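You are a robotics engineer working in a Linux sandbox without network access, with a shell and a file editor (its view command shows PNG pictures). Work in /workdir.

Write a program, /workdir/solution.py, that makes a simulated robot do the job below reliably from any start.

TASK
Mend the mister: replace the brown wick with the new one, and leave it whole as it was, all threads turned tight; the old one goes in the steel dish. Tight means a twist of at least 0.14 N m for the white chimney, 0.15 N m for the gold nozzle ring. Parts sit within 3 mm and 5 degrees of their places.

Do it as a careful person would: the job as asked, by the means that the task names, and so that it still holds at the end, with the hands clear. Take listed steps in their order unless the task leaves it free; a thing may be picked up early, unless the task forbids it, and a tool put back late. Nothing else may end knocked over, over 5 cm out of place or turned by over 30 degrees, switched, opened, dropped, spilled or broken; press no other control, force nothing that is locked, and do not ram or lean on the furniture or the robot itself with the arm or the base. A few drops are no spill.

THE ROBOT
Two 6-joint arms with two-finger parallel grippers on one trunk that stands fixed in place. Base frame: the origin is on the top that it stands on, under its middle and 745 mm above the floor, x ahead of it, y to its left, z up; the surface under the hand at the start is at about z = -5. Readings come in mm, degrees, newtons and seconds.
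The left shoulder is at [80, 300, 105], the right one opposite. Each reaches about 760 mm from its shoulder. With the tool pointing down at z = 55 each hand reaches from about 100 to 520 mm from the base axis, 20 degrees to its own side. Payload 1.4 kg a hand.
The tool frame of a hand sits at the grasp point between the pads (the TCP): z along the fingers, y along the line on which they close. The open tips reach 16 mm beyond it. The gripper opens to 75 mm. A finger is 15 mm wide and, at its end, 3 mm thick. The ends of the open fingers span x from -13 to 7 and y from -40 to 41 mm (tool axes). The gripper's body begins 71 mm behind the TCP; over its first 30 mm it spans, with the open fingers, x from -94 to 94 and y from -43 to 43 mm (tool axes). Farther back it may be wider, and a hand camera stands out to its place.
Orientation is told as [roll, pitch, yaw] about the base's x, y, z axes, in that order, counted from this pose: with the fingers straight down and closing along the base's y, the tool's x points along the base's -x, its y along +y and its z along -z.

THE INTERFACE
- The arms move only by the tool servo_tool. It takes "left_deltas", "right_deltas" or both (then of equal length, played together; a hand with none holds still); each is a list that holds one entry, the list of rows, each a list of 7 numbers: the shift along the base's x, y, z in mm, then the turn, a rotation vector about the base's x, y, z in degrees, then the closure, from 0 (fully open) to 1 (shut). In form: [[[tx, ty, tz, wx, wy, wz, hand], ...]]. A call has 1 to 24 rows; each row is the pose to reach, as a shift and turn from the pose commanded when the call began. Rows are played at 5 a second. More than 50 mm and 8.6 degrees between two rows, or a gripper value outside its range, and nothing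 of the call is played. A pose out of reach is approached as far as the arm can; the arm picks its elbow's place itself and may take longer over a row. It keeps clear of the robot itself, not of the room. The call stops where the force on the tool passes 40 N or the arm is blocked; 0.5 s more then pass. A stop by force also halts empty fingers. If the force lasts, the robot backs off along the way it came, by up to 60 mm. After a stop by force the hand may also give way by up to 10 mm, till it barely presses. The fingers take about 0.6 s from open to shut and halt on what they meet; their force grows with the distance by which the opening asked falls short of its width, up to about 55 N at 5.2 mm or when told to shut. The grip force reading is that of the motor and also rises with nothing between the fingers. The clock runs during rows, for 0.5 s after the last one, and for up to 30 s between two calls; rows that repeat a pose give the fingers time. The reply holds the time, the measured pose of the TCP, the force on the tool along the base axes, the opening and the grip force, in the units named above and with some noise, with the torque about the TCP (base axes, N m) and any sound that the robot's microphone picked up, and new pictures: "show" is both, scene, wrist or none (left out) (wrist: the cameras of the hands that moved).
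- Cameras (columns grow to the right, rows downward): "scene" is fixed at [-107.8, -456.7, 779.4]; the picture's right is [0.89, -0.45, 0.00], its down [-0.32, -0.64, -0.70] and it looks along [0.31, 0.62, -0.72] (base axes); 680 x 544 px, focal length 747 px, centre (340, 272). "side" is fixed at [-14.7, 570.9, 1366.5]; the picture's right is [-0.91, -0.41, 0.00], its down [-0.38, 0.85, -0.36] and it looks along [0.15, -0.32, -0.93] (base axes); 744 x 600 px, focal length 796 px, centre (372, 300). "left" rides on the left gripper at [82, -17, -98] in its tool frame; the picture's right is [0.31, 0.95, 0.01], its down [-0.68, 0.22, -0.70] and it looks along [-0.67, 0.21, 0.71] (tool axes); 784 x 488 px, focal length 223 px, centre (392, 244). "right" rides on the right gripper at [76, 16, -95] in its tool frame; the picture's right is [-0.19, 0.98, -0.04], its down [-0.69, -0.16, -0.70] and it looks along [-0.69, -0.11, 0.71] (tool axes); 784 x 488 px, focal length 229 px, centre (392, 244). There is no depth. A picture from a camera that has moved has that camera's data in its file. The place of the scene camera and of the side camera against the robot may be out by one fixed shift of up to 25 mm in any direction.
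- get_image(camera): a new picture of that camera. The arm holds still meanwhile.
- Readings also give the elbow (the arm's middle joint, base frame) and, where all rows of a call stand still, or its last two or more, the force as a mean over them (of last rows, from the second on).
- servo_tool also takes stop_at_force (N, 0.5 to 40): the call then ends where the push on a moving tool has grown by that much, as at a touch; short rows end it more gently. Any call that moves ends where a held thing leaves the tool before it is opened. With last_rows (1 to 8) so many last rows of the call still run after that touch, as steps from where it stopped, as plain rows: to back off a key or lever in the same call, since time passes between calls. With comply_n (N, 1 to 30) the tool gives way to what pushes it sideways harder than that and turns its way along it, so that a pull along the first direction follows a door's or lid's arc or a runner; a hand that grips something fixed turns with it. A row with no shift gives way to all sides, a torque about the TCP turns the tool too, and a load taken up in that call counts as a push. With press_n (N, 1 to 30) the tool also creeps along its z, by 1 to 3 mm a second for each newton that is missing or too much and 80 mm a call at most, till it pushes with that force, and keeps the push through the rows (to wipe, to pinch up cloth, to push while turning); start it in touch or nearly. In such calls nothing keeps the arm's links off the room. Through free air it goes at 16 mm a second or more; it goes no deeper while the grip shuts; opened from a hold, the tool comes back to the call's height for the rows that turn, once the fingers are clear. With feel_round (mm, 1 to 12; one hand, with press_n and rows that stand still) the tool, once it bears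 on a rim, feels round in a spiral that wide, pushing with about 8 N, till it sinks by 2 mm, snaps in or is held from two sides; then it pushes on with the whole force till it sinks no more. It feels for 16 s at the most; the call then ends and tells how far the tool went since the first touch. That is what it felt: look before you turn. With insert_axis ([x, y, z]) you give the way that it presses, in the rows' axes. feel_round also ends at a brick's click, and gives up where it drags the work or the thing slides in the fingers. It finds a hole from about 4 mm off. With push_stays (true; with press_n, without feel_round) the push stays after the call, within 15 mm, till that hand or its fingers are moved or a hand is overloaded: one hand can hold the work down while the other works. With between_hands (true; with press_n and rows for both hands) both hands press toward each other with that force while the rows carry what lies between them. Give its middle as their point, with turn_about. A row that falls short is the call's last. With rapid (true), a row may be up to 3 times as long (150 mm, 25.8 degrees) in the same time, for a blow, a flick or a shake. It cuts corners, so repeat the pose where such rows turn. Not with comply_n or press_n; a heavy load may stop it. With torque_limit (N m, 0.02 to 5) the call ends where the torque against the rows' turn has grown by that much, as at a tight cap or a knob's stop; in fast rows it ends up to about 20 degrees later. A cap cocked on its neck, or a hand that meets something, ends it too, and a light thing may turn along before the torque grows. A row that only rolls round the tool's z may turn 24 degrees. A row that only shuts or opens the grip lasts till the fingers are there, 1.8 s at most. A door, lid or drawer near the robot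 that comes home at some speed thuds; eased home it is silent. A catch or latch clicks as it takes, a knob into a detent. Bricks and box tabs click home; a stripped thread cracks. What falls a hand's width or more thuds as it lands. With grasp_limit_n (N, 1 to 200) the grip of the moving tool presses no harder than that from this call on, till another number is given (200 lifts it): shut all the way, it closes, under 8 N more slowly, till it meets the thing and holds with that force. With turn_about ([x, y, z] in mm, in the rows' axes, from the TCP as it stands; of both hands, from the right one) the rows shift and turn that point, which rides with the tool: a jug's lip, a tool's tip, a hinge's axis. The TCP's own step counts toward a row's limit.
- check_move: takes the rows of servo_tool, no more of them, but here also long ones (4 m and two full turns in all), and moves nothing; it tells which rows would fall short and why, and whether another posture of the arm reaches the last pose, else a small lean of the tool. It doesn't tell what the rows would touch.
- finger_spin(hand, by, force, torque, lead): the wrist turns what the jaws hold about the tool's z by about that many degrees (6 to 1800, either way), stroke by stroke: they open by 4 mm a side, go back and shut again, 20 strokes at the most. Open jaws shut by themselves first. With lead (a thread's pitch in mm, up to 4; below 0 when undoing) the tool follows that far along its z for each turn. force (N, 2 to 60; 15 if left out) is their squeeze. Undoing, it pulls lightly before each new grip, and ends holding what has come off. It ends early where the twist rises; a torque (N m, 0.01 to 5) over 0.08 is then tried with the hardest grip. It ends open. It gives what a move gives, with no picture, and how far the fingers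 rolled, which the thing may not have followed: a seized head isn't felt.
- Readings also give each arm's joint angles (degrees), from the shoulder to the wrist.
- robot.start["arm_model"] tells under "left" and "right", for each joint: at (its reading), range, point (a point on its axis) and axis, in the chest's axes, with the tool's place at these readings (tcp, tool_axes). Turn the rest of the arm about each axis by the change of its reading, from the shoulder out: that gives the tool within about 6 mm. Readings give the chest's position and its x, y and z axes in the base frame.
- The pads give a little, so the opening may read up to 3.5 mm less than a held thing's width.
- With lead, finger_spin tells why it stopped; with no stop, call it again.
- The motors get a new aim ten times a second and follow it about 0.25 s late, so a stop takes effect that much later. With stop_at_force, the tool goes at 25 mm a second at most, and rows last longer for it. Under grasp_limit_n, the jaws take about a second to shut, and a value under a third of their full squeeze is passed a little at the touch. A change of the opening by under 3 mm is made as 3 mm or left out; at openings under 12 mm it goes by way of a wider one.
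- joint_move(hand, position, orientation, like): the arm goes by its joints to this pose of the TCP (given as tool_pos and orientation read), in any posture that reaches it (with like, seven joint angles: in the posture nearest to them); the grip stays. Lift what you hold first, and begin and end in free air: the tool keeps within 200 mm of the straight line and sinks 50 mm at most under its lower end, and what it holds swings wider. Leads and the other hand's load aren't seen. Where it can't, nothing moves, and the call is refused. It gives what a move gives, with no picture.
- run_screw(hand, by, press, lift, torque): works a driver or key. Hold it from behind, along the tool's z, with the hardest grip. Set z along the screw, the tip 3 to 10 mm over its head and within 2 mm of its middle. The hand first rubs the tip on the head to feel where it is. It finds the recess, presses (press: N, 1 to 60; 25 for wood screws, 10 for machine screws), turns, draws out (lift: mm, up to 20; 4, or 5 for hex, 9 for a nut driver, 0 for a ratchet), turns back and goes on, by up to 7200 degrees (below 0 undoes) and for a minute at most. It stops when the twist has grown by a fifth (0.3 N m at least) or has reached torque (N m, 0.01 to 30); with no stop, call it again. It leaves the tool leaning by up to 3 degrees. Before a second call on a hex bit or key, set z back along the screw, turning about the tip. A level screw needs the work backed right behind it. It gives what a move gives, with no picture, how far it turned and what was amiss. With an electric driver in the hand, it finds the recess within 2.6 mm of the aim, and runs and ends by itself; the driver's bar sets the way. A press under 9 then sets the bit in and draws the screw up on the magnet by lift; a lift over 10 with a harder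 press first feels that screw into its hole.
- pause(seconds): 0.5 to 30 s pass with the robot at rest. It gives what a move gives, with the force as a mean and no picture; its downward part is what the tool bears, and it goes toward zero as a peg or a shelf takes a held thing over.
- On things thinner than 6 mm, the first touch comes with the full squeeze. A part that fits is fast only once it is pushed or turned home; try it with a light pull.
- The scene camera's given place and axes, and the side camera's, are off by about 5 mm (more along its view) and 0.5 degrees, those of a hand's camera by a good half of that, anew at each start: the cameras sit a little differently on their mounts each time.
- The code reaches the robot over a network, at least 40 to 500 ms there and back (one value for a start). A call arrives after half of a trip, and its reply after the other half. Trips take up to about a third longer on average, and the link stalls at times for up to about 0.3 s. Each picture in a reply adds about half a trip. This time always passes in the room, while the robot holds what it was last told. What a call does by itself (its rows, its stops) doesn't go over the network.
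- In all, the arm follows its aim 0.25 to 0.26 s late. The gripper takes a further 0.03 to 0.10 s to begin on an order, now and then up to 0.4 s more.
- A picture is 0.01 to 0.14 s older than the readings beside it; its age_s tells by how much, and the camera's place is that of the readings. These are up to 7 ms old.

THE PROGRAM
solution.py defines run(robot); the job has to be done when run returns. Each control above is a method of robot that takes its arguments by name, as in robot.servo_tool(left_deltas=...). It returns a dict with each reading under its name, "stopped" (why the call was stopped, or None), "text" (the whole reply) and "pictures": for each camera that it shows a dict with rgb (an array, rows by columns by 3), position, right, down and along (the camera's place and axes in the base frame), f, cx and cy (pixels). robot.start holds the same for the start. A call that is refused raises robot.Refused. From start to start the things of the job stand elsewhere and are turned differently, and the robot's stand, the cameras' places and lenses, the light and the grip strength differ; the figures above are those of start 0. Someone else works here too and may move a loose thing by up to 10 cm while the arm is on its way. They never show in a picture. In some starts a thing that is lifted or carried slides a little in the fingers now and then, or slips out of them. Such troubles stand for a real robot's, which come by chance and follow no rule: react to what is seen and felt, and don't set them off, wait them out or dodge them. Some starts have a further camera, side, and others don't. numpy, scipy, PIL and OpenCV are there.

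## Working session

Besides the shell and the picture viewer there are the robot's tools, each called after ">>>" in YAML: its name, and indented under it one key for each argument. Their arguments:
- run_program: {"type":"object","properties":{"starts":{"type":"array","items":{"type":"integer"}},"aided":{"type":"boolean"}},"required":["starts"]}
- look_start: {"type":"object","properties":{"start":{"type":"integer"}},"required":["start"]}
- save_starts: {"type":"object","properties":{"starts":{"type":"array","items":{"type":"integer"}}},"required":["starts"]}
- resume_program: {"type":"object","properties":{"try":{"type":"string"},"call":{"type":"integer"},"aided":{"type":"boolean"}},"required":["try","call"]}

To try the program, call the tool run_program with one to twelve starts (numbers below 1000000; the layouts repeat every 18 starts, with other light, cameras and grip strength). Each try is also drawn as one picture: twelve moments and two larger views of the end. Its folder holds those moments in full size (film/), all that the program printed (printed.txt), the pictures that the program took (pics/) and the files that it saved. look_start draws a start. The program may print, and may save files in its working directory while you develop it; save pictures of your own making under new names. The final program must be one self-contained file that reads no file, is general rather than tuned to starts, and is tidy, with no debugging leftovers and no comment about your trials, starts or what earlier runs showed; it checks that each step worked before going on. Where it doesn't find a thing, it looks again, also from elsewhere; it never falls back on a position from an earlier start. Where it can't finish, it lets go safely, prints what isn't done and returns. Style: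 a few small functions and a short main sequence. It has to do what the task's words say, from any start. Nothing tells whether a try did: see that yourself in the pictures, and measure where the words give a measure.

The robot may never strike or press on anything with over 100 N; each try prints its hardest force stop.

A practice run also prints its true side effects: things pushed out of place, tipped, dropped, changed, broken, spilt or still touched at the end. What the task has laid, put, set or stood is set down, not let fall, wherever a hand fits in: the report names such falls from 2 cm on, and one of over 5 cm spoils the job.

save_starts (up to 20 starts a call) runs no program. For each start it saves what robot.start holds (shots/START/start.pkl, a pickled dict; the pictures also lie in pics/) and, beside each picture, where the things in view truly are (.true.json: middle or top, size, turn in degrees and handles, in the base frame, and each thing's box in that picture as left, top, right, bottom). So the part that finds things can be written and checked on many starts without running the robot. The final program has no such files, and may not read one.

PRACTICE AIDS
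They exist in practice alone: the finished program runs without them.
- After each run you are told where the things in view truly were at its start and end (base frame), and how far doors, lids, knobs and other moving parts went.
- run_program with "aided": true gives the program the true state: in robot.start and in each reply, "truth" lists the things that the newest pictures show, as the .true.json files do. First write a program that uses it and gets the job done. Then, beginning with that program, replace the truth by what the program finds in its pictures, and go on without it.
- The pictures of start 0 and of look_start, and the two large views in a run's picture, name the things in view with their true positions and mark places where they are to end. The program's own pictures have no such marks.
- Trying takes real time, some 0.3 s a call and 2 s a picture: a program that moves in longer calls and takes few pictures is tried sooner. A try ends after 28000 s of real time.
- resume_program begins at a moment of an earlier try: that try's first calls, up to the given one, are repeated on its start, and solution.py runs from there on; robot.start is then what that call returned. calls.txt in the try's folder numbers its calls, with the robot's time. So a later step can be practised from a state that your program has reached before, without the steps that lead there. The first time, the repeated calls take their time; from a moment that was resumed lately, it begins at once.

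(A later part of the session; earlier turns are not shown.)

```bash
cd /workdir && cat src/a_head.py src/b_shapes.py
```

```text
"""Change the wick of the oil mister.

The mister is taken apart (ring, cover, chimney, mist head, wick), the parts are stood on the
table, the wicks are swapped and everything is put back. Each round part is found by fitting
its outline to the hand camera's picture. Lengths are in mm, angles in degrees.
"""
from contextlib import contextmanager, suppress
from copy import copy
from dataclasses import dataclass, replace
from functools import cached_property
from itertools import islice, product

import cv2
import numpy as np
from scipy.interpolate import PchipInterpolator
from scipy.optimize import least_squares
from scipy.spatial.distance import cdist
from scipy.spatial.transform import Rotation

UP = np.array([0.0, 0.0, 1.0])
DOWN = np.diag([-1.0, 1.0, -1.0])
RANDOM = np.random.default_rng(0)


class Failed(Exception):
    """A step could not be done."""


class NoWay(Failed):
    """An arm cannot get to where it should."""


class Bumped(Failed):
    """An arm has met something on its way."""


class Slipped(Exception):
    """A part has left the fingers."""


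def length(v):
    return np.linalg.norm(v, axis=-1)


def unit(v):
    return v / np.maximum(length(v), 1e-9)[..., None]


def rot(vector):
    return Rotation.from_rotvec(np.asarray(vector, float), degrees=True).as_matrix()


def rotvec(matrix):
    return Rotation.from_matrix(matrix).as_rotvec(degrees=True)


def angle(a, b):
    return np.degrees(np.arctan2(np.linalg.norm(np.cross(a, b)), np.dot(a, b)))


def swing(a, b):
    """The shortest rotation that takes direction a to direction b."""
    return rot(unit(np.cross(a, b)) * angle(a, b))


def heading(degrees):
    return rot(np.multiply.outer(degrees, UP))[..., 0]


def leaning(lean, way):
    return rot(heading(way + 90) * lean) @ UP


def bearing(v):
    return np.degrees(np.arctan2(v[..., 1], v[..., 0]))


def random_turns(n, lean):
    """Rotations with any heading that lean by about that much."""
    return rot(UP * RANDOM.uniform(-180, 180, (n, 1))) @ rot(RANDOM.normal(0, lean, (n, 3)) * [1, 1, 0])


def grid(*axes):
    return np.stack(np.meshgrid(*axes, indexing="ij"), -1).reshape(-1, len(axes))


def square(n):
    """Level steps of up to n to each side."""
    return grid(np.arange(-n, n + 1), np.arange(-n, n + 1), [0])


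# ---------------------------------------------------------------- shapes

@dataclass(frozen=True)
class Shape:
    """A turned part at scale 1: (radius, height) along its outside, then inward over its top.

    Heights are those in the assembled mister, so assembled parts share one origin.
    """
    name: str
    profile: tuple
    rims: tuple  # the corners of the profile that show as lines
    tint: tuple = (0, 0)  # its brightness and warmth against the table's, as logarithms
    rests: tuple = (0,)  # the leans at which it can rest on the bare table

    @property
    def foot(self):
        return self.profile[0][1]

    @property
    def top(self):
        return self.profile[-1][1]

    @property
    def radius(self):
        return max(r for r, _ in self.profile)

    def radius_at(self, height):
        return np.interp(height, *np.transpose(self.profile)[::-1])

    @cached_property
    def drums(self):
        """Radii and top heights of a few cylinders that fill the shape."""
        return np.array(self.profile[:-4:1 + len(self.profile) // 9] + self.profile[-4:]).T

    @cached_property
    def samples(self):
        """Points (radius, height, angle) round the rims, and (radius, height, slope) up the flanks."""
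        corners = np.array(self.profile, float)
        rims = [grid([r], [z], np.arange(0.5, n) * 2 * np.pi / n)
                for r, z in corners[list(self.rims)] for n in [int(5 * r) + 12]]
        flanks = []
        for a, b in zip(corners, corners[1:]):
            n = int(b[1] - a[1]) + 1
            if b[1] > a[1] and (n > 2 or len(corners) > 20):
                along = a + (b - a) * np.arange(0.5, n)[:, None] / n
                flanks.append(np.c_[along, np.full(n, (b[0] - a[0]) / (b[1] - a[1]))])
        return np.vstack(rims), np.vstack(flanks)


def smooth(*corners):
    r, z = np.transpose(corners)
    fine = np.linspace(z[0], z[-1], 240)
    return tuple(zip(PchipInterpolator(z, r)(fine), fine))


TANK = Shape("tank", ((49, 0), (52.5, 3.4), (52.5, 44), (46.2, 44), (46.2, 48.6),
                      (13.8, 48.6), (13.8, 60.5), (7, 60.5)), (1, 2, 3, 4, 5, 6, 7))
WICK = Shape("new wick", ((3.75, 11.3), (4.75, 12.5), (4.75, 75.8), (3.75, 77)), (0, 3), (0, 0), (0, 90))
OLD_WICK = replace(WICK, name="old wick", tint=(-0.45, 0.55))
HEAD = Shape("mist head", ((12.4, 60.7), (12.4, 82.2), (11, 83.6), (8.4, 83.6)), (0, 1, 3), (-0.95, 0), (0, 90, 180))
CHIMNEY = Shape("chimney", ((18.9, 48.8), (18.9, 84.4), (8.5, 90.3), (8.5, 124.5), (6.3, 126.4), (3.6, 126.4)),
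                (0, 1, 2, 3, 5), (0, 0), (0, 90, 105))
DOME = smooth((52.3, 43.8), (51.8, 56), (50.1, 66), (45.7, 76), (39.4, 85), (30, 93), (21.5, 99.5), (16.3, 102.8))
COVER = Shape("cover", DOME + ((16.3, 116.8), (9, 116.8)), (0, -3, -2, -1), (-0.35, 0.55))
RING = Shape("nozzle ring", ((9.3, 116.8), (14.4, 116.8), (14.4, 130), (9, 130)), (0, 1, 2, 3), (-0.5, 0.7), (0, 90))
STACK = (TANK, OLD_WICK, HEAD, CHIMNEY, COVER, RING)
STAND = Shape("stand", ((85, 3), (85, 11.3), (45, 11.3), (45, 34)), ())  # the room that it takes up round its wick

# Outline of an open finger in the tool frame, y counted from its pad.
FINGER = np.array([[-31.8, -0.15, -20], [-5.7, -0.15, 14.9], [6.2, -0.15, 14.4], [6.2, 2.3, 14.4],
                   [6.8, 6.7, -13], [6.8, 16.5, -36]])


@dataclass
class Body:
    """One or more coaxial shapes at a pose."""
    shapes: tuple
    origin: np.ndarray
    axis: np.ndarray
    scale: float

    def at(self, height):
        return self.origin + self.axis * self.scale * height

    @property
    def middle(self):
        return self.at((self.shapes[0].foot + self.shapes[-1].top) / 2)

    @property
    def foot(self):
        return self.at(self.shapes[0].foot)

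    @property
    def top(self):
        return self.at(max(shape.top for shape in self.shapes))

    @property
    def stands(self):
        return self.axis[2] > 0.5

    @property
    def lowest(self):
        r, z = np.transpose(self.shapes[0].profile)
        return self.origin[2] + self.scale * min(z * self.axis[2] - r * length(self.axis[:2]))

    @property
    def part(self):
        """The topmost shape alone."""
        return replace(self, shapes=self.shapes[-1:])

    @property
    def rest(self):
        return replace(self, shapes=self.shapes[:-1])

    def plus(self, shape):
        return replace(self, shapes=self.shapes + (shape,))

    def shifted(self, shift, by=(0, 0, 0)):
        """The same body shifted, and turned about its middle."""
        return self.moved(rot(by), self.middle + shift - rot(by) @ self.middle)

    def placed(self, height, point, axis=None):
        """The same body with the given height of its axis at the given point."""
        axis = self.axis if axis is None else axis
        return replace(self, origin=point - axis * self.scale * height, axis=axis)

    def pointed(self, axis):
        return replace(self, origin=self.middle - axis * length(self.middle - self.origin), axis=axis)

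    def moved(self, turn, shift):
        return replace(self, origin=turn @ self.origin + shift, axis=turn @ self.axis)

    def local(self, points):
        """Radius and height of points, at scale 1."""
        d = (points - self.origin) / self.scale
        z = d @ self.axis
        return np.sqrt(np.maximum((d * d).sum(-1) - z * z, 0)), z

    def holds(self, points, margin=-0.3):
        r, z = self.local(points)
        inside = np.zeros(z.shape, bool)
        for shape in self.shapes:
            rs, zs = np.array(shape.profile).T
            inside |= r < np.interp(z, zs + 1e-4 * np.arange(len(zs)), rs, left=-99, right=-99) + margin
        return inside

    def balls(self):
        """Balls (x, y, z, radius) that about fill the body."""
        balls = []
        for shape in self.shapes:
            r = min(shape.radius, (shape.top - shape.foot) / 2, 18.8)
            ring = [heading(a) * (shape.radius - r) for a in range(0, 360, 45)] if shape.radius > r + 2 else [0 * UP]
            for z in np.linspace(shape.foot + r, shape.top - r, 2 + int((shape.top - shape.foot) / 30)):
                balls += [[*(self.at(z) + self.scale * swing(UP, self.axis) @ out), self.scale * r] for out in ring]
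        return np.array(balls)

    def outline(self, eye):
        """Points on the rims and flanks as seen from eye, with their tangents."""
        (far,), (high,) = self.local(eye[None])
        u = unit(eye - self.at(high) + 1e-6)
        v = np.cross(self.axis, u)
        rows = []
        for rims, flanks in (shape.samples for shape in self.shapes if shape.rims):
            r, z, slope = flanks.T
            cos = (r + slope * (high - z)) / max(far, 1e-6)
            rows += [rims] + [np.c_[r, z, side * np.arccos(np.clip(cos, -1, 1))][np.abs(cos) < 1] for side in (1, -1)]
        r, z, t = np.vstack(rows).T[:, :, None]
        points = self.origin + self.scale * (r * (np.cos(t) * u + np.sin(t) * v) + z * self.axis)
        bare = ~self.holds(points + unit(eye - points), -1)
        return points[bare], (np.cos(t) * v - np.sin(t) * u)[bare]
```

```bash
cd /workdir && cat src/d_arm.py src/e_hand.py; cat exp/drop.py exp/mixed.py
```

```text
# ---------------------------------------------------------------- kinematics and clearance

LINK_BALLS = 14
TRUNK = (([0, 0, -50], [0, 0, 40], 60), ([0, 0, 70], [-175, 0, 560], 31))  # its foot and post, as rods with a radius
FOOT_PLATE = np.array([45, 108, 15])  # how far an arm's plate reaches from the middle of its base
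LEAFLET = np.array([[side * 210, *edge] for side in (1, -1) for edge in ((-96, 0), (40, 268), (97, 0))])
DISH_FLOOR, DISH_RIM, DISH_CORNER = 4, 23, 18


class Arm:
    """The geometry of one arm. Joint angles come as arrays of n by 6."""

    def __init__(self, start, side):
        model, chest = start["arm_model"][side], np.array(start["chest position"])
        self.used = np.ptp(model["range"], axis=1) > 0
        self.at, self.range, self.points, self.axes = (
            np.array(model[key], float)[self.used] for key in ("at", "range", "point", "axis"))
        self.points += chest
        self.base = self.points[0] * [1, 1, 0]
        self.tcp, self.turn = chest + model["tcp"], rot(rotvec(np.transpose(model["tool_axes"])))
        self.shift = np.zeros(3)  # brings this arm's frame into line with the other's

    def chain(self, q):
        """Tool position and axes, and a point and the axis of each joint."""
        turn, shift = np.tile(np.eye(3), (len(q), 1, 1)), np.tile(self.shift, (len(q), 1))
        points, axes = [], []
        for point, axis, by in zip(self.points, unit(self.axes), (q - self.at).T):
            points.append(turn @ point + shift)
            axes.append(turn @ axis)
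            turn = turn @ rot(by[:, None] * axis)
            shift = points[-1] - turn @ point
        return turn @ self.tcp + shift, turn @ self.turn, np.stack(points, 1), np.stack(axes, 1)

    def strides(self, q, shift, turn):
        """The size of the tool's steps between joint poses, in units of a shift or a turn, whichever is more."""
        p, axes = self.chain(q)[:2]
        turns = rotvec(axes[1:] @ axes[:-1].transpose(0, 2, 1))
        return np.maximum(length(np.diff(p, axis=0)) / shift, length(turns) / turn)

    def solve(self, p, turn, limits, seed=None):
        """Joint angles for tool poses, and how far each is missed. At a joint's limit the tool leans."""
        turn = np.reshape(turn, (-1, 3, 3))
        p = np.broadcast_to(p, (len(turn), 3))
        q = np.zeros((len(p), 6)) + ((0, 20, 80, 60, 90, 0) if seed is None else seed)
        if seed is None:
            q[:, 0] = self.axes[0, 2] * bearing(p - 150 * turn[:, :, 2] - self.base)
        for _ in range(30):
            tool, axes, points, joints = self.chain(q)
            miss = np.c_[p - tool, 0.7 * rotvec(turn @ axes.transpose(0, 2, 1))]
            slope = np.concatenate([np.radians(np.cross(joints, tool[:, None] - points)), 0.7 * joints], 2)
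            for _ in range(2):
                damped = slope @ slope.transpose(0, 2, 1) + 0.005 * np.eye(6)
                step = np.linalg.solve(damped, slope @ miss[..., None])[..., 0]
                slope[(q <= limits[:, 0]) & (step < 0) | (q >= limits[:, 1]) & (step > 0)] = 0
            q = np.clip(q + step / np.maximum(np.abs(step).max(1, keepdims=True) / 25, 1), *limits.T)
            if np.abs(step).max() < 0.005:
                break
        return q, length(miss * [1, 1, 1, 1.4, 1.4, 1.4])

    def balls(self, q, carried):
        """Balls (x, y, z, radius) that cover the links, then those carried in the tool frame."""
        p, turn, points, axes = self.chain(q)
        shoulder, elbow, wrist = points[:, 1], points[:, 2], points[:, 3]
        hump = elbow + 60 * np.cross(unit(wrist - elbow), axes[:, 2]) + 0.15 * (wrist - elbow)
        centres = [a + (b - a) * t for a, b in ((shoulder, elbow), (hump, wrist)) for t in np.linspace(0, 1, 6)]
        centres += [points[:, 4] + axes[:, 4] * out for out in (-35, 15)]
        links = np.concatenate([np.stack(centres, 1), np.full((len(q), LINK_BALLS, 1), 42)], 2)
        carried = np.tile(carried, (len(q), 1, 1))
        carried[..., :3] = carried[..., :3] @ turn.transpose(0, 2, 1) + p[:, None]
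        return np.concatenate([links, carried], 1)


def gripper_balls(width, camera, close=False):
    """Balls (x, y, z, radius) in the tool frame that cover a gripper, amply or closely, and last its camera."""
    finger = [[0, 0, 9, 7], [-5, 1, -2, 12], [-12, 4, -20, 19], [-22, 11, -48, 28]]
    body = [[-44, 0, -85, 50]]
    if close:
        finger[1:] = [*grid([-1, -12], [1], [-2], [8]), *grid([-1, -14, -27], [3], [-16], [9]),
                      *grid([-3, -22, -40], [7], [-33], [12]), *grid([-8, -33, -58], [14], [-54], [17])]
        body = grid([-68, -26], [-20, 20], [-86], [28])
    fingers = [np.add(finger, [0, width / 2, 0, 0]) * [1, side, 1, 1] for side in (1, -1)]
    return np.vstack([*fingers, body, [-44, 0, -125, 42], [25, camera[1] / 2, -120, 20], [*(camera + [6, 0, -9]), 28]])


def rod_distance(points, a, b):
    along = np.clip(((points - a) * (b - a)).sum(-1) / ((b - a) ** 2).sum(-1), 0, 1)
    return length(points - a - along[..., None] * (b - a))


@dataclass
class Dish:
    centre: np.ndarray
    yaw: float
    size: tuple

    def beyond(self, points):
        """How far points lie outside the rim, seen from above."""
        local = (points - self.centre)[..., :2] @ rot(UP * self.yaw)[:2, :2]
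        out = np.abs(local) - np.array(self.size) / 2 + DISH_CORNER
        return length(np.maximum(out, 0)) + np.minimum(out.max(-1), 0) - DISH_CORNER


class Area:
    """The convex hull of discs, seen from above."""
    WAYS = heading(np.arange(0, 360, 5))[:, :2].T

    def __init__(self):
        self.extent = np.full(72, -1e4)

    def add(self, centres, radii):
        extents = np.atleast_2d(centres)[:, :2] @ self.WAYS + np.reshape(radii, (-1, 1))
        self.extent = np.maximum(self.extent, extents.max(0))

    def depth(self, points):
        return (self.extent - points[..., :2] @ self.WAYS).min(-1)


class Room:
    """What is known of the table and the things on it."""

    def __init__(self):
        self.bases = []
        self.table = -5.0
        self.floor = 285.0  # the height that hands keep above what has not been found yet
        self.leaflet = None  # foot centre and axes
        self.dish = None
        self.things = {}
        self.loose = set()  # parts that have dropped back on the mister
        self.top, self.air = Area(), Area()  # where there is sure to be table, and to be no wall
        self.cover(0 * UP, 30, 100)

    def add_base(self, base):
        self.bases.append(base)
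        self.top.add(base, 30)
        self.air.add(base + [[0, 85, 0], [0, -85, 0]], 100)

    def cover(self, centres, top, air):
        self.top.add(centres, top)
        self.air.add(centres, air)

    @contextmanager
    def keeping_above(self, height):
        self.floor = self.table + height
        try:
            yield
        finally:
            self.floor = self.table

    def distance(self, points, skip=()):
        """A lower bound of the distance from points to the things on the table."""
        gaps = [rod_distance(points, np.array(a), np.array(b)) - r for a, b, r in TRUNK]
        gaps += [length(np.maximum(np.abs(points - base) - FOOT_PLATE, 0)) - 4 for base in self.bases]
        if self.leaflet:
            u, n, z = np.moveaxis((points - self.leaflet[0]) @ self.leaflet[1], -1, 0)
            gaps.append(np.max([np.abs(u) - 210, n - 97, z - 265, -(n + 96) * 0.89 + z * 0.45], 0) - 12)
        if self.dish:
            out = [np.abs(self.dish.beyond(points) + 4) - 4, points[..., 2] - self.table - DISH_RIM]
            gaps.append(np.hypot(*np.maximum(out, 0)))
        for name, body in self.things.items():
            if name not in skip:
                r, z = body.local(points[..., None, :])
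                for shape in body.shapes:
                    out = [r - shape.drums[0], np.maximum(z - shape.drums[1], shape.foot - z)]
                    gaps.append(body.scale * np.hypot(*np.maximum(out, 0)).min(-1))
        return np.min(gaps, 0)


# ---------------------------------------------------------------- moving a hand

class Hand:
    """One arm with its gripper and camera. Poses are readings corrected by the joint offsets."""
    FRICTION = np.array([0.03, 0.1, 0.1, 0.5, 0.3, 0.5])  # degrees by which each joint trails

    def __init__(self, robot, side, room):
        self.robot, self.side, self.room = robot, side, room
        self.arm = Arm(robot.start, side)
        self.other = None  # the other hand
        self.home = None  # joint angles of the raised rest pose, once the arm has been there
        self.offset, self.slack = np.zeros(6), np.zeros(6)
        self.closure = 0.0
        self.balked = 0  # how often in a row it found no way to a part; it then works at closer quarters
        self.held, self.held_width = None, 0.0  # the body in the fingers, in the tool frame
        self.note(robot.start)
        view = View(robot.start["pictures"][side])
        self.camera = (view.eye - self.p) @ self.turn + mount_error(view, self.p, self.turn, self.width)
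        self.camera_axes = view.axes @ self.turn
        balls = self.balls(self.q[None])[0]
        room.air.add(balls[:, :3], balls[:, 3] + 10)
        room.add_base(self.arm.base)

    def read(self, name):
        return np.array(self.reply[f"{self.side}_{name}"], float)

    def note(self, reply):
        self.reply = reply
        self.width = self.read("width")
        turn = Rotation.from_euler("xyz", self.read("orientation"), degrees=True).as_matrix() @ DOWN
        seed = self.read("joint angles")[self.arm.used]
        self.motors = self.arm.solve(self.read("tool_pos") + self.arm.shift, turn, self.arm.range + [-5, 5], seed)[0][0]
        self.correct(self.offset)

    def correct(self, offset):
        self.offset, self.q = offset, self.motors + offset
        self.p, self.turn = self.pose(self.q)
        self.limits = self.arm.range + [2, -2] + offset[:, None]

    def pose(self, q):
        (p,), (turn,), _, _ = self.arm.chain(q[None])
        return p, turn

    def in_tool(self, body):
        return body.moved(self.turn.T, -self.p @ self.turn)

    @property
    def load(self):
        """The held body in the base frame."""
        return self.held.moved(self.turn, self.p)

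    def view(self, picture=None):
        view = View(picture or self.robot.get_image(camera=self.side)["pictures"][self.side])
        view.motors = self.motors
        self.place_camera(view)
        hide_hand(view, self.p, self.turn, self.width)
        return view

    def place_camera(self, view):
        p, turn = self.pose(view.motors + self.offset)
        view.eye, view.axes = p + turn @ self.camera, self.camera_axes @ turn.T

    def deltas(self, rows):
        return {f"{self.side}_deltas": [[[*map(float, row), float(self.closure)] for row in rows]]}

    def servo(self, rows, **options):
        self.note(self.robot.servo_tool(**self.deltas(rows), **options))
        stopped = self.reply["stopped"]
        if self.held and (self.width < self.held_width - 4 or "left the tool" in str(stopped)):
            raise Slipped()
        return stopped

    def ease(self, free=0.0):
        """Take back the push with which the hand bears down."""
        for _ in range(2):
            push = self.read("ft_force")[2] - free
            if push > 5:
                self.play([self.nudged(push / 4.5 * UP)])

    def open(self, width):
        self.held = None
        self.ease()
        self.closure = np.clip(1 - width / 75, 0, 1)
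        self.servo(np.zeros((1, 6)))

    def shut(self, squeeze):
        self.closure = 1
        for _ in range(3):
            if not self.servo(np.zeros((2, 6)), grasp_limit_n=squeeze):
                break

    def play(self, path, **options):
        """Run through joint poses, the command leading each joint by its friction. Returns why it stopped."""
        aims, last = [self.motors + self.slack], self.q
        for q in path:
            self.slack, last = np.clip(self.slack + 8 * (q - last), -self.FRICTION, self.FRICTION), q
            aims.append(q - self.offset + self.slack)
        if np.abs(np.diff(aims, axis=0)).max() > 35:
            raise Failed(f"the {self.side} arm would have to swing round")
        steps = self.arm.strides(np.array(aims), 42, 8.2)
        rows = [row for a, b, n in zip(aims, aims[1:], steps) for row in np.linspace(a, b, 2 + int(n))[1:]]
        p, turn = self.arm.chain(np.array(aims[:1] + rows + aims[-1:]))[:2]
        for i in range(0, len(rows), 24):
            stopped = self.servo(np.c_[p[i + 1:i + 25] - p[i], rotvec(turn[i + 1:i + 25] @ turn[i].T)], **options)
            if stopped:
                self.slack = np.zeros(6)
                return stopped
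        self.slack = np.clip(aims[-1] - self.motors, -self.FRICTION, self.FRICTION)

    def move(self, path):
        stopped = self.play(path)
        if stopped:
            raise Bumped(f"the {self.side} arm was stopped: {stopped}")

    def line(self, p, turn, step=15):
        """Joint poses along the straight way to a tool pose."""
        by = rotvec(turn @ self.turn.T)
        t = np.linspace(0, 1, 2 + int(max(length(p - self.p) / step, length(by) / 5)))[1:, None]
        return self.arm.solve(self.p + t * (p - self.p), rot(t * by) @ self.turn, self.limits, self.q)[0]

    def nudged(self, shift):
        """The joint pose that shifts the tool a little without the wrist, whose joints stick more."""
        _, _, (points,), (axes,) = self.arm.chain(self.q[None])
        slope = np.radians(np.cross(axes[:3], self.p - points[:3]))
        return self.q + np.r_[np.linalg.solve(slope @ slope.T + 0.01 * np.eye(3), slope @ shift), 0, 0, 0]

    def glide(self, p, turn=None, tolerance=0.8, spot=(0, 0, 15)):
        """Go straight to a pose, and take up what the soft joints leave undone at a spot of the tool."""
        turn = self.turn if turn is None else turn
        for _ in range(6):
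            path = self.line(p, turn)
            aim, axes = self.pose(path[-1])
            miss = aim + axes @ spot - self.p - self.turn @ spot
            if length(miss) > 5 or length(rotvec(axes @ self.turn.T) * [1, 1, 0.3]) > 1.2:
                self.move(path)
            elif length(miss) > tolerance:
                self.move([self.nudged(miss)])
            else:
                break

    def balls(self, q):
        """Balls round the arm, the gripper and what it holds."""
        gripper = gripper_balls(self.width, self.camera, self.balked > 0)
        return self.arm.balls(q, np.vstack([gripper, self.held.balls()]) if self.held else gripper)

    def clearance(self, q, skip=(), low=False):
        """The least distance to the room and to the robot itself, for each joint pose.

        With `low`, the fingers and their load may come down to the table.
        """
        room, balls = self.room, self.balls(q)
        centres, radii = balls[..., :3], balls[..., 3]
        others = np.vstack([self.other.balls(self.other.q[None])[0], [*(self.other.arm.base + 40 * UP), 55]])
        gaps = [(room.distance(centres, skip) - radii)[:, 2:], room.air.depth(centres) - radii + 25,
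                (centres[..., 2] - radii - room.floor + 100 * (low & (radii < 22)))[:, 6:],
                (cdist(centres.reshape(-1, 3), others[:, :3]) - others[:, 3]).min(1).reshape(radii.shape) - radii]
        for a, b in ((self.arm.base, centres[:, :1]), (centres[:, :1], centres[:, 5:6])):
            gaps.append((rod_distance(centres, a, b) - radii - 30)[:, LINK_BALLS:])
        return np.concatenate(gaps, 1).min(1)

    def between(self, *corners):
        """Joint poses through the corners, close enough together to be rows; closer with a load."""
        parts = []
        for a, b in zip(corners, corners[1:]):
            rows = self.arm.strides(np.linspace(a, b, 9), 30, 6.5).max()
            parts.append(np.linspace(a, b, 2 + int(rows * (13 if self.held else 8)))[1:])
        return np.vstack(parts)

    def route(self, goal, margin=30):
        """A short joint path to the goal that keeps clear of things and, with a load, does not tip it much."""
        ends = self.clearance(np.array([self.q, goal]))
        best = (np.inf, None)
        for attempt in range(400):
            corners = np.linspace(self.q, goal, 2 + min(attempt, 1) + attempt % 2 * (attempt > 50))
            noise = RANDOM.normal(size=corners[1:-1].shape) * [12, 12, 15, 20, 12, 20] * RANDOM.uniform(0.2, 2.5)
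            corners[1:-1] = np.clip(corners[1:-1] + noise, *self.limits.T)
            path = self.between(*corners)
            if len(path) < best[0]:
                gaps, rows = self.clearance(path), np.arange(len(path))
                least = np.minimum(ends[0] - 3 + 2 * rows, ends[1] - 3 + 2 * rows[::-1])
                cost = len(path) + 0.5 * np.maximum(margin - gaps, 0).sum()
                if self.held:
                    p, turn = self.arm.chain(path)[:2]
                    cost += 20 * length((turn @ self.held.axis)[:, :2]).max() + 3 * (self.room.top.depth(p) < 20).sum()
                if cost < best[0] and np.all(gaps > np.minimum(least, 12)):
                    best = cost, path
            if attempt % 100 == 0 and best[1] is not None and (attempt or gaps.min() > min(*ends - 1, margin)):
                break
        return best[1]

    def allows(self, path):
        """Whether the robot's guard against meeting itself lets the arm through joint poses, with play at the last."""
        p, turn = self.arm.chain(np.vstack([self.q, path, *[path[-1]] * 4]) - self.offset)[:2]
        p[-4:] += 3 * heading(np.arange(0, 360, 90))
        with suppress(self.robot.Refused):
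            rows = self.deltas(np.c_[p[1:] - p[0], rotvec(turn[1:] @ turn[0].T)])
            return "would meet" not in self.robot.check_move(**rows)["text"]

    def first_way(self, goals):
        """The index of the first goal with a free way, if possible one that the guard allows, and that way."""
        barred = []
        for i, goal in enumerate(map(np.atleast_2d, goals[:40])):
            path = self.route(goal[0])
            if path is None:
                if i - len(barred) > 3:
                    break
            elif self.allows(np.vstack([path[::len(path) // 18 + 1], goal])):
                return i, path
            else:
                barred.append((i, path))
        if not barred:
            raise NoWay(f"the {self.side} arm has no free way")
        return barred[0]

    def travel(self, goals):
        """Go to the first of some goals that can be reached, and return its index.

        A goal is a joint pose, which may be followed by the one that the arm is to take next.
        """
        for _ in range(4):
            i, path = self.first_way(goals)
            self.move(path)
            if length(self.p - self.pose(path[-1])[0]) < 30:
                return i
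            self.back_off()
        raise NoWay(f"the {self.side} arm does not get through")

    def back_off(self):
        """Go to a roomier pose nearby."""
        q = np.clip(self.q + RANDOM.normal(0, 6, (200, 6)), *self.limits.T)
        self.move(self.first_way(q[np.argsort(-self.clearance(q))])[1])

    def sight(self, q, points, skip):
        """For each joint pose: the share of the points that the camera sees, and the camera's place."""
        p, turn = self.arm.chain(q)[:2]
        eyes, local = p + turn @ self.camera, (points - p[:, None]) @ turn
        x, y, z = np.moveaxis((local - self.camera) @ self.camera_axes.T, -1, 0)
        seen = (np.abs(x) < 1.45 * z) & (np.abs(y) < 0.92 * z)
        gripper = gripper_balls(self.width, self.camera)[:-2]
        for *centre, radius in [*gripper, *(self.held.balls() if self.held else [])]:
            seen &= rod_distance(np.array(centre), self.camera, local) > radius
        for t in np.linspace(0.1, 0.8, 8):
            seen &= self.room.distance(eyes[:, None] + t * (points - eyes[:, None]), skip) > 0
        return seen.mean(1), eyes

    def look_at(self, target, radius, distance, used, skip=()):
        """A picture of a ball from about that distance, in a posture unlike those in the list `used`."""
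        n = 2500
        turn = random_turns(n, 8) @ swing(DOWN @ self.held.axis, UP) @ DOWN if self.held else random_turns(n, 24) @ DOWN
        ray = unit(RANDOM.uniform([-1.1, -0.8, 1], [1.1, 0.1, 1], (n, 3))) @ self.camera_axes
        spot = self.camera + ray * distance * np.exp(RANDOM.exponential(0.4, (n, 1)))
        q = self.arm.solve(target - np.einsum("nij,nj->ni", turn, spot), turn, self.limits)[0]
        gaps = self.clearance(q)
        q, gaps = q[gaps > 15], gaps[gaps > 15]
        seen, eyes = self.sight(q, target + radius * np.vstack([heading(np.arange(0, 360, 60)), UP / 2, 0 * UP]), skip)
        cost = (6 * (1 - seen) + 2 * np.abs(np.log(length(eyes - target) / distance))
                + (unit(eyes - target)[:, 2] - 0.8) ** 2 / 0.08
                + length(q - self.q) / 150 + np.maximum(45 - gaps, 0) / 30 + np.maximum(-25 - q[:, 1], 0) / 12
                + sum(2.5 * np.exp(-(length(q - old) / 70) ** 2) for old in used))
        self.travel(q[np.argsort(cost)])
        used.append(self.q)
        return self.view()

    def rise(self):
        """Go up to the rest pose, the first time from the start pose."""
        if self.home is None:
            self.move(self.line(np.r_[self.p[:2], max(self.p[2], 170)], self.turn))
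            outward = rot(UP * bearing(self.p - self.arm.base)) @ rot([0, -40, 0]) @ DOWN
            self.move(self.line(np.r_[self.p[:2], 325], outward))
            self.home = self.q
        else:
            self.travel([self.home])


# forced slips within the first seconds of a lift
import random as _random
_play = Hand.play
DROPS = {'left': None, 'n': 0}
_pull = pull_off
def pull_off(h, name):
    if 'rng' not in DROPS: DROPS['rng'] = _random.Random(int(abs(h.camera).sum() * 1000) + SEED)
    R = DROPS['rng']; s = h.room.things[name].shapes[-1]; DROPS.setdefault(s.name, 0)
    DROPS['left'] = R.randrange(9, ROWS) if R.random() < CHANCE.get(s, REST) and DROPS[s.name] < (3 if s is COVER else 1) else None
    return _pull(h, name)
def play(h, path, **k):
    if h.held and DROPS['left'] is not None and not k:
        n = DROPS['left']; DROPS['left'] -= len(path)
        if DROPS['left'] < 0:
            DROPS['left'] = None; servo = h.robot.servo_tool; name = h.held.shapes[0].name; DROPS[name] += 1
            if n > 20: _play(h, path[:n - 10]); path = path[n - 10:]; n = 10
            def slack(**k):
                for row in k[h.side + '_deltas'][0][n:]: row[6] = float(1 - (h.width + 5) / 75)
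                return servo(**k)
            h.robot.servo_tool = slack
            try: _play(h, path[:n + 1])
            finally: del h.robot.servo_tool
            say('FORCED', name, n, len(path)); raise Slipped()
    return _play(h, path, **k)
Hand.play = play
SEED = 2; CHANCE = {CHIMNEY: 0.75, COVER: 0.0}; REST = 0.0; ROWS = 42
SEED = 11; CHANCE = {RING: 0.0, CHIMNEY: 0.1}; REST = 0.25; ROWS = 26
_pull2 = pull_off
def pull_off(h, name):
    CHANCE[COVER] = 0.75 * (name != 'mister'); return _pull2(h, name)
```

```bash
cd /workdir && for r in 057_start210 057_start20; do echo == $r; tail -45 runs/$r/dbg.txt | cut -c1-190; done
```

```text
== 057_start210
 669  1144    fit_thing mister r30 0.39 moved None at [165.2  69.5  30.4] T[154.  74.  30.] t0 y-161.0
 669  1144    sits cover False [0.75, 0.36] off [  4.9   3.2 -11.6] lean 4.5
 669  1144    fit_thing mister r30 0.74 moved 0.4 at [165.4  69.2  30.5] T[154.  74.  30.] t0 y-161.0
 672  1149    loose_fits n3 at [160. -31.   8.] 0.68 [120. -29.  53.] t5 w92 | T[ 98. -36.  41.] t5 y159.0
 675  1170    loose_fits n8 at [120. -29.  53.] 0.70 [110. -40.  44.] t7 w79 | T[ 98. -36.  41.] t5 y159.0
 678  1180    meet_part True [109. -46.  43.] t0 w0 T[ 98. -36.  41.] t5 y159.0
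 681  1183    fit_thing cover r20 0.64 moved None at [109.3 -46.3  42.6] T[ 98. -36.  41.] t5 y159.0
 681  1183    fit_thing cover r130 0.64 moved 4.0 at [109.6 -42.5  43.7] T[ 98. -36.  41.] t5 y159.0
 681  1183    survey False cover [109.3 -46.3  42.6] T[ 98. -36.  41.] t5 y159.0
 685  1188    fit_thing cover r0 0.52 moved None at [109.3 -46.3  42.6] T[ 98. -36.  41.] t5 y159.0
 685  1188 find_again cover
 688  1191    fit_thing cover r20 0.54 moved None at [109.3 -46.3  42.6] T[ 98. -36.  41.] t5 y159.0
 688  1191    fit_thing cover r130 0.54 moved None at [109.3 -46.3  42.6] T[ 98. -36.  41.] t5 y159.0
 688  1191    fit_thing cover r20 0.54 moved None at [109.3 -46.3  42.6] T[ 98. -36.  41.] t5 y159.0
 691  1197    fit_thing cover r20 0.67 moved None at [109.3 -46.3  42.6] T[ 98. -36.  41.] t5 y159.0
 691  1197    fit_thing cover r130 0.67 moved 5.5 at [112.4 -43.2  46. ] T[ 98. -36.  41.] t5 y159.0
 694  1203    fit_thing cover r0 0.51 moved None at [112.4 -43.2  46. ] T[ 98. -36.  41.] t5 y159.0
 694  1203 find_again cover
 697  1206    fit_thing cover r20 0.63 moved None at [112.4 -43.2  46. ] T[ 98. -36.  41.] t5 y159.0
 697  1206    fit_thing cover r130 0.63 moved 3.8 at [111.2 -44.1  42.4] T[ 98. -36.  41.] t5 y159.0
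 700  1209    fit_thing cover r0 0.51 moved None at [111.2 -44.1  42.4] T[ 98. -36.  41.] t5 y159.0
 700  1209 find_again cover
 703  1213    fit_thing cover r20 0.56 moved None at [111.2 -44.1  42.4] T[ 98. -36.  41.] t5 y159.0
 703  1213    fit_thing cover r130 0.84 moved 118.7 at [158.   65.   42.6] T[ 98. -36.  41.] t5 y159.0
 706  1217    fit_thing cover r0 0.00 moved None at [158.   65.   42.6] T[ 98. -36.  41.] t5 y159.0
 706  1217 find_again cover
 709  1220    fit_thing cover r20 0.00 moved None at [158.   65.   42.6] T[ 98. -36.  41.] t5 y159.0
 709  1220    fit_thing cover r130 0.58 moved 115.3 at [108.8 -39.2  43.4] T[ 98. -36.  41.] t5 y159.0
 709  1220 give_up FAILED Traceback (most recent call last):
  File "solution.py", line 2061, in run
    step(hand, shape)
    ~~~~^^^^^^^^^^^^^
  File "solution.py", line 2025, in put_back
    take(worker, name, True)
    ~~~~^^^^^^^^^^^^^^^^^^^^
  File "solution.py", line 1601, in take
    if clasp(hand, name, reach_for(hand, name, for_mister)):
                         ~~~~~~~~~^^^^^^^^^^^^^^^^^^^^^^^^
  File "solution.py", line 2095, in w
    r = f(*a, **k)
  File "solution.py", line 1555, in reach_for
    raise Failed(f"the {name} could not be reached")
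<run_path>.Failed: the cover could not be reached

 713  1229 END
== 057_start20
 625  1087 find_again mister
 628  1090    fit_thing mister r20 0.75 moved 6.0 at [332.  155.3  27.8] T[338. 161.  28.] t0 y-136.0
 628  1090 aim 0.0 [0. 0. 0.]
 630  1093 FORCED cover 3 13
 630  1093 find_dropped SLIP cover at [250.   72.1 159.7]
 635  1098    fit_thing mister r30 0.53 moved None at [332.  155.3  27.8] T[338. 161.  28.] t0 y-136.0
 635  1098    sits cover False [0.92, 0.32] off [-0.3  0.4 -1. ] lean 0.9
 635  1098    fit_thing mister r30 0.80 moved 1.4 at [332.4 156.6  27.5] T[338. 161.  28.] t0 y-136.0
 638  1106    fit_thing mister r30 0.54 moved None at [332.4 156.6  27.5] T[338. 161.  28.] t0 y-136.0
 638  1106    sits cover False [0.95, 0.55] off [  3.7  -2.6 -13.8] lean 1.7
 638  1106    fit_thing mister r30 0.88 moved 1.5 at [332.5 158.   27.5] T[338. 161.  28.] t0 y-136.0
 641  1110    loose_fits n3 at [290.  88.   5.] 0.68 [241.  70.  43.] t7 w148 | T[248.  74.  41.] t8 y-167.0
 641  1110    loose_fits n3 at [196. 100.   5.] 0.70 [241.  70.  43.] t7 w148; 0.68 [241.  70.  43.] t7 w150 | T[248.  74.  41.] t8 y-167.0
 644  1131    loose_fits n8 at [241.  70.  43.] 0.70 [242.  71.  44.] t8 w149 | T[248.  74.  41.] t8 y-167.0
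 647  1146    meet_part True [241.  69.  44.] t8 w148 T[248.  74.  41.] t8 y-167.0
 650  1150    fit_thing cover r20 0.76 moved 3.4 at [243.5  70.6  44.3] T[248.  74.  41.] t8 y-167.0
 650  1150    survey False cover [241.3  68.6  44.4] T[248.  74.  41.] t8 y-167.0
 654  1155    fit_thing cover r0 0.84 moved 2.3 at [242.6  69.6  44.1] T[248.  74.  41.] t8 y-167.0
 656  1158    reach_for q [ 52.  -9. 122.  42.  90.  -0.] tilt 25 gap 51
 657  1158    fit_thing cover r0 0.49 moved None at [242.6  69.6  44.1] T[248.  74.  41.] t8 y-167.0
 657  1158    clasp False F[-0.5 -0.8  0.8] Tz0.06 w59.8 miss [4.9 0.7 4.3]
 663  1165    fit_thing cover r0 0.47 moved None at [242.6  69.6  44.1] T[248.  74.  41.] t8 y-167.0
 663  1165 find_again cover
 666  1167    fit_thing cover r20 0.66 moved None at [242.6  69.6  44.1] T[248.  74.  41.] t8 y-167.0
 666  1167    fit_thing cover r130 0.66 moved 3.9 at [245.9  67.6  43.6] T[248.  74.  41.] t8 y-167.0
 669  1170    fit_thing cover r0 0.61 moved 1.2 at [246.2  66.4  43.5] T[248.  74.  41.] t8 y-167.0
 670  1172    reach_for q [ 52.  -8. 121.  42.  91.   1.] tilt 25 gap 50
 671  1172    fit_thing cover r0 0.50 moved None at [246.2  66.4  43.5] T[248.  74.  41.] t8 y-167.0
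 671  1172    clasp False F[ 0.8 -1.3  1.6] Tz0.01 w59.8 miss [ 5.5 -0.2  4.1]
 677  1178    fit_thing cover r0 0.63 moved 0.6 at [246.7  66.6  43.4] T[248.  74.  41.] t8 y-167.0
 678  1180    reach_for q [ 51.  -7. 121.  41.  91.   2.] tilt 25 gap 48
 679  1180    fit_thing cover r0 0.51 moved None at [246.7  66.6  43.4] T[248.  74.  41.] t8 y-167.0
 679  1180    clasp False F[-0.4 -0.8  1.2] Tz0.00 w59.8 miss [ 6.5 -1.2  2.7]
 681  1183 give_up FAILED Traceback (most recent call last):
  File "solution.py", line 2061, in run
    step(hand, shape)
    ~~~~^^^^^^^^^^^^^
  File "solution.py", line 2025, in put_back
    take(worker, name, True)
    ~~~~^^^^^^^^^^^^^^^^^^^^
  File "solution.py", line 1604, in take
    raise Failed(f"the fingers did not get hold of the {name}")
<run_path>.Failed: the fingers did not get hold of the cover

 685  1190 END
```

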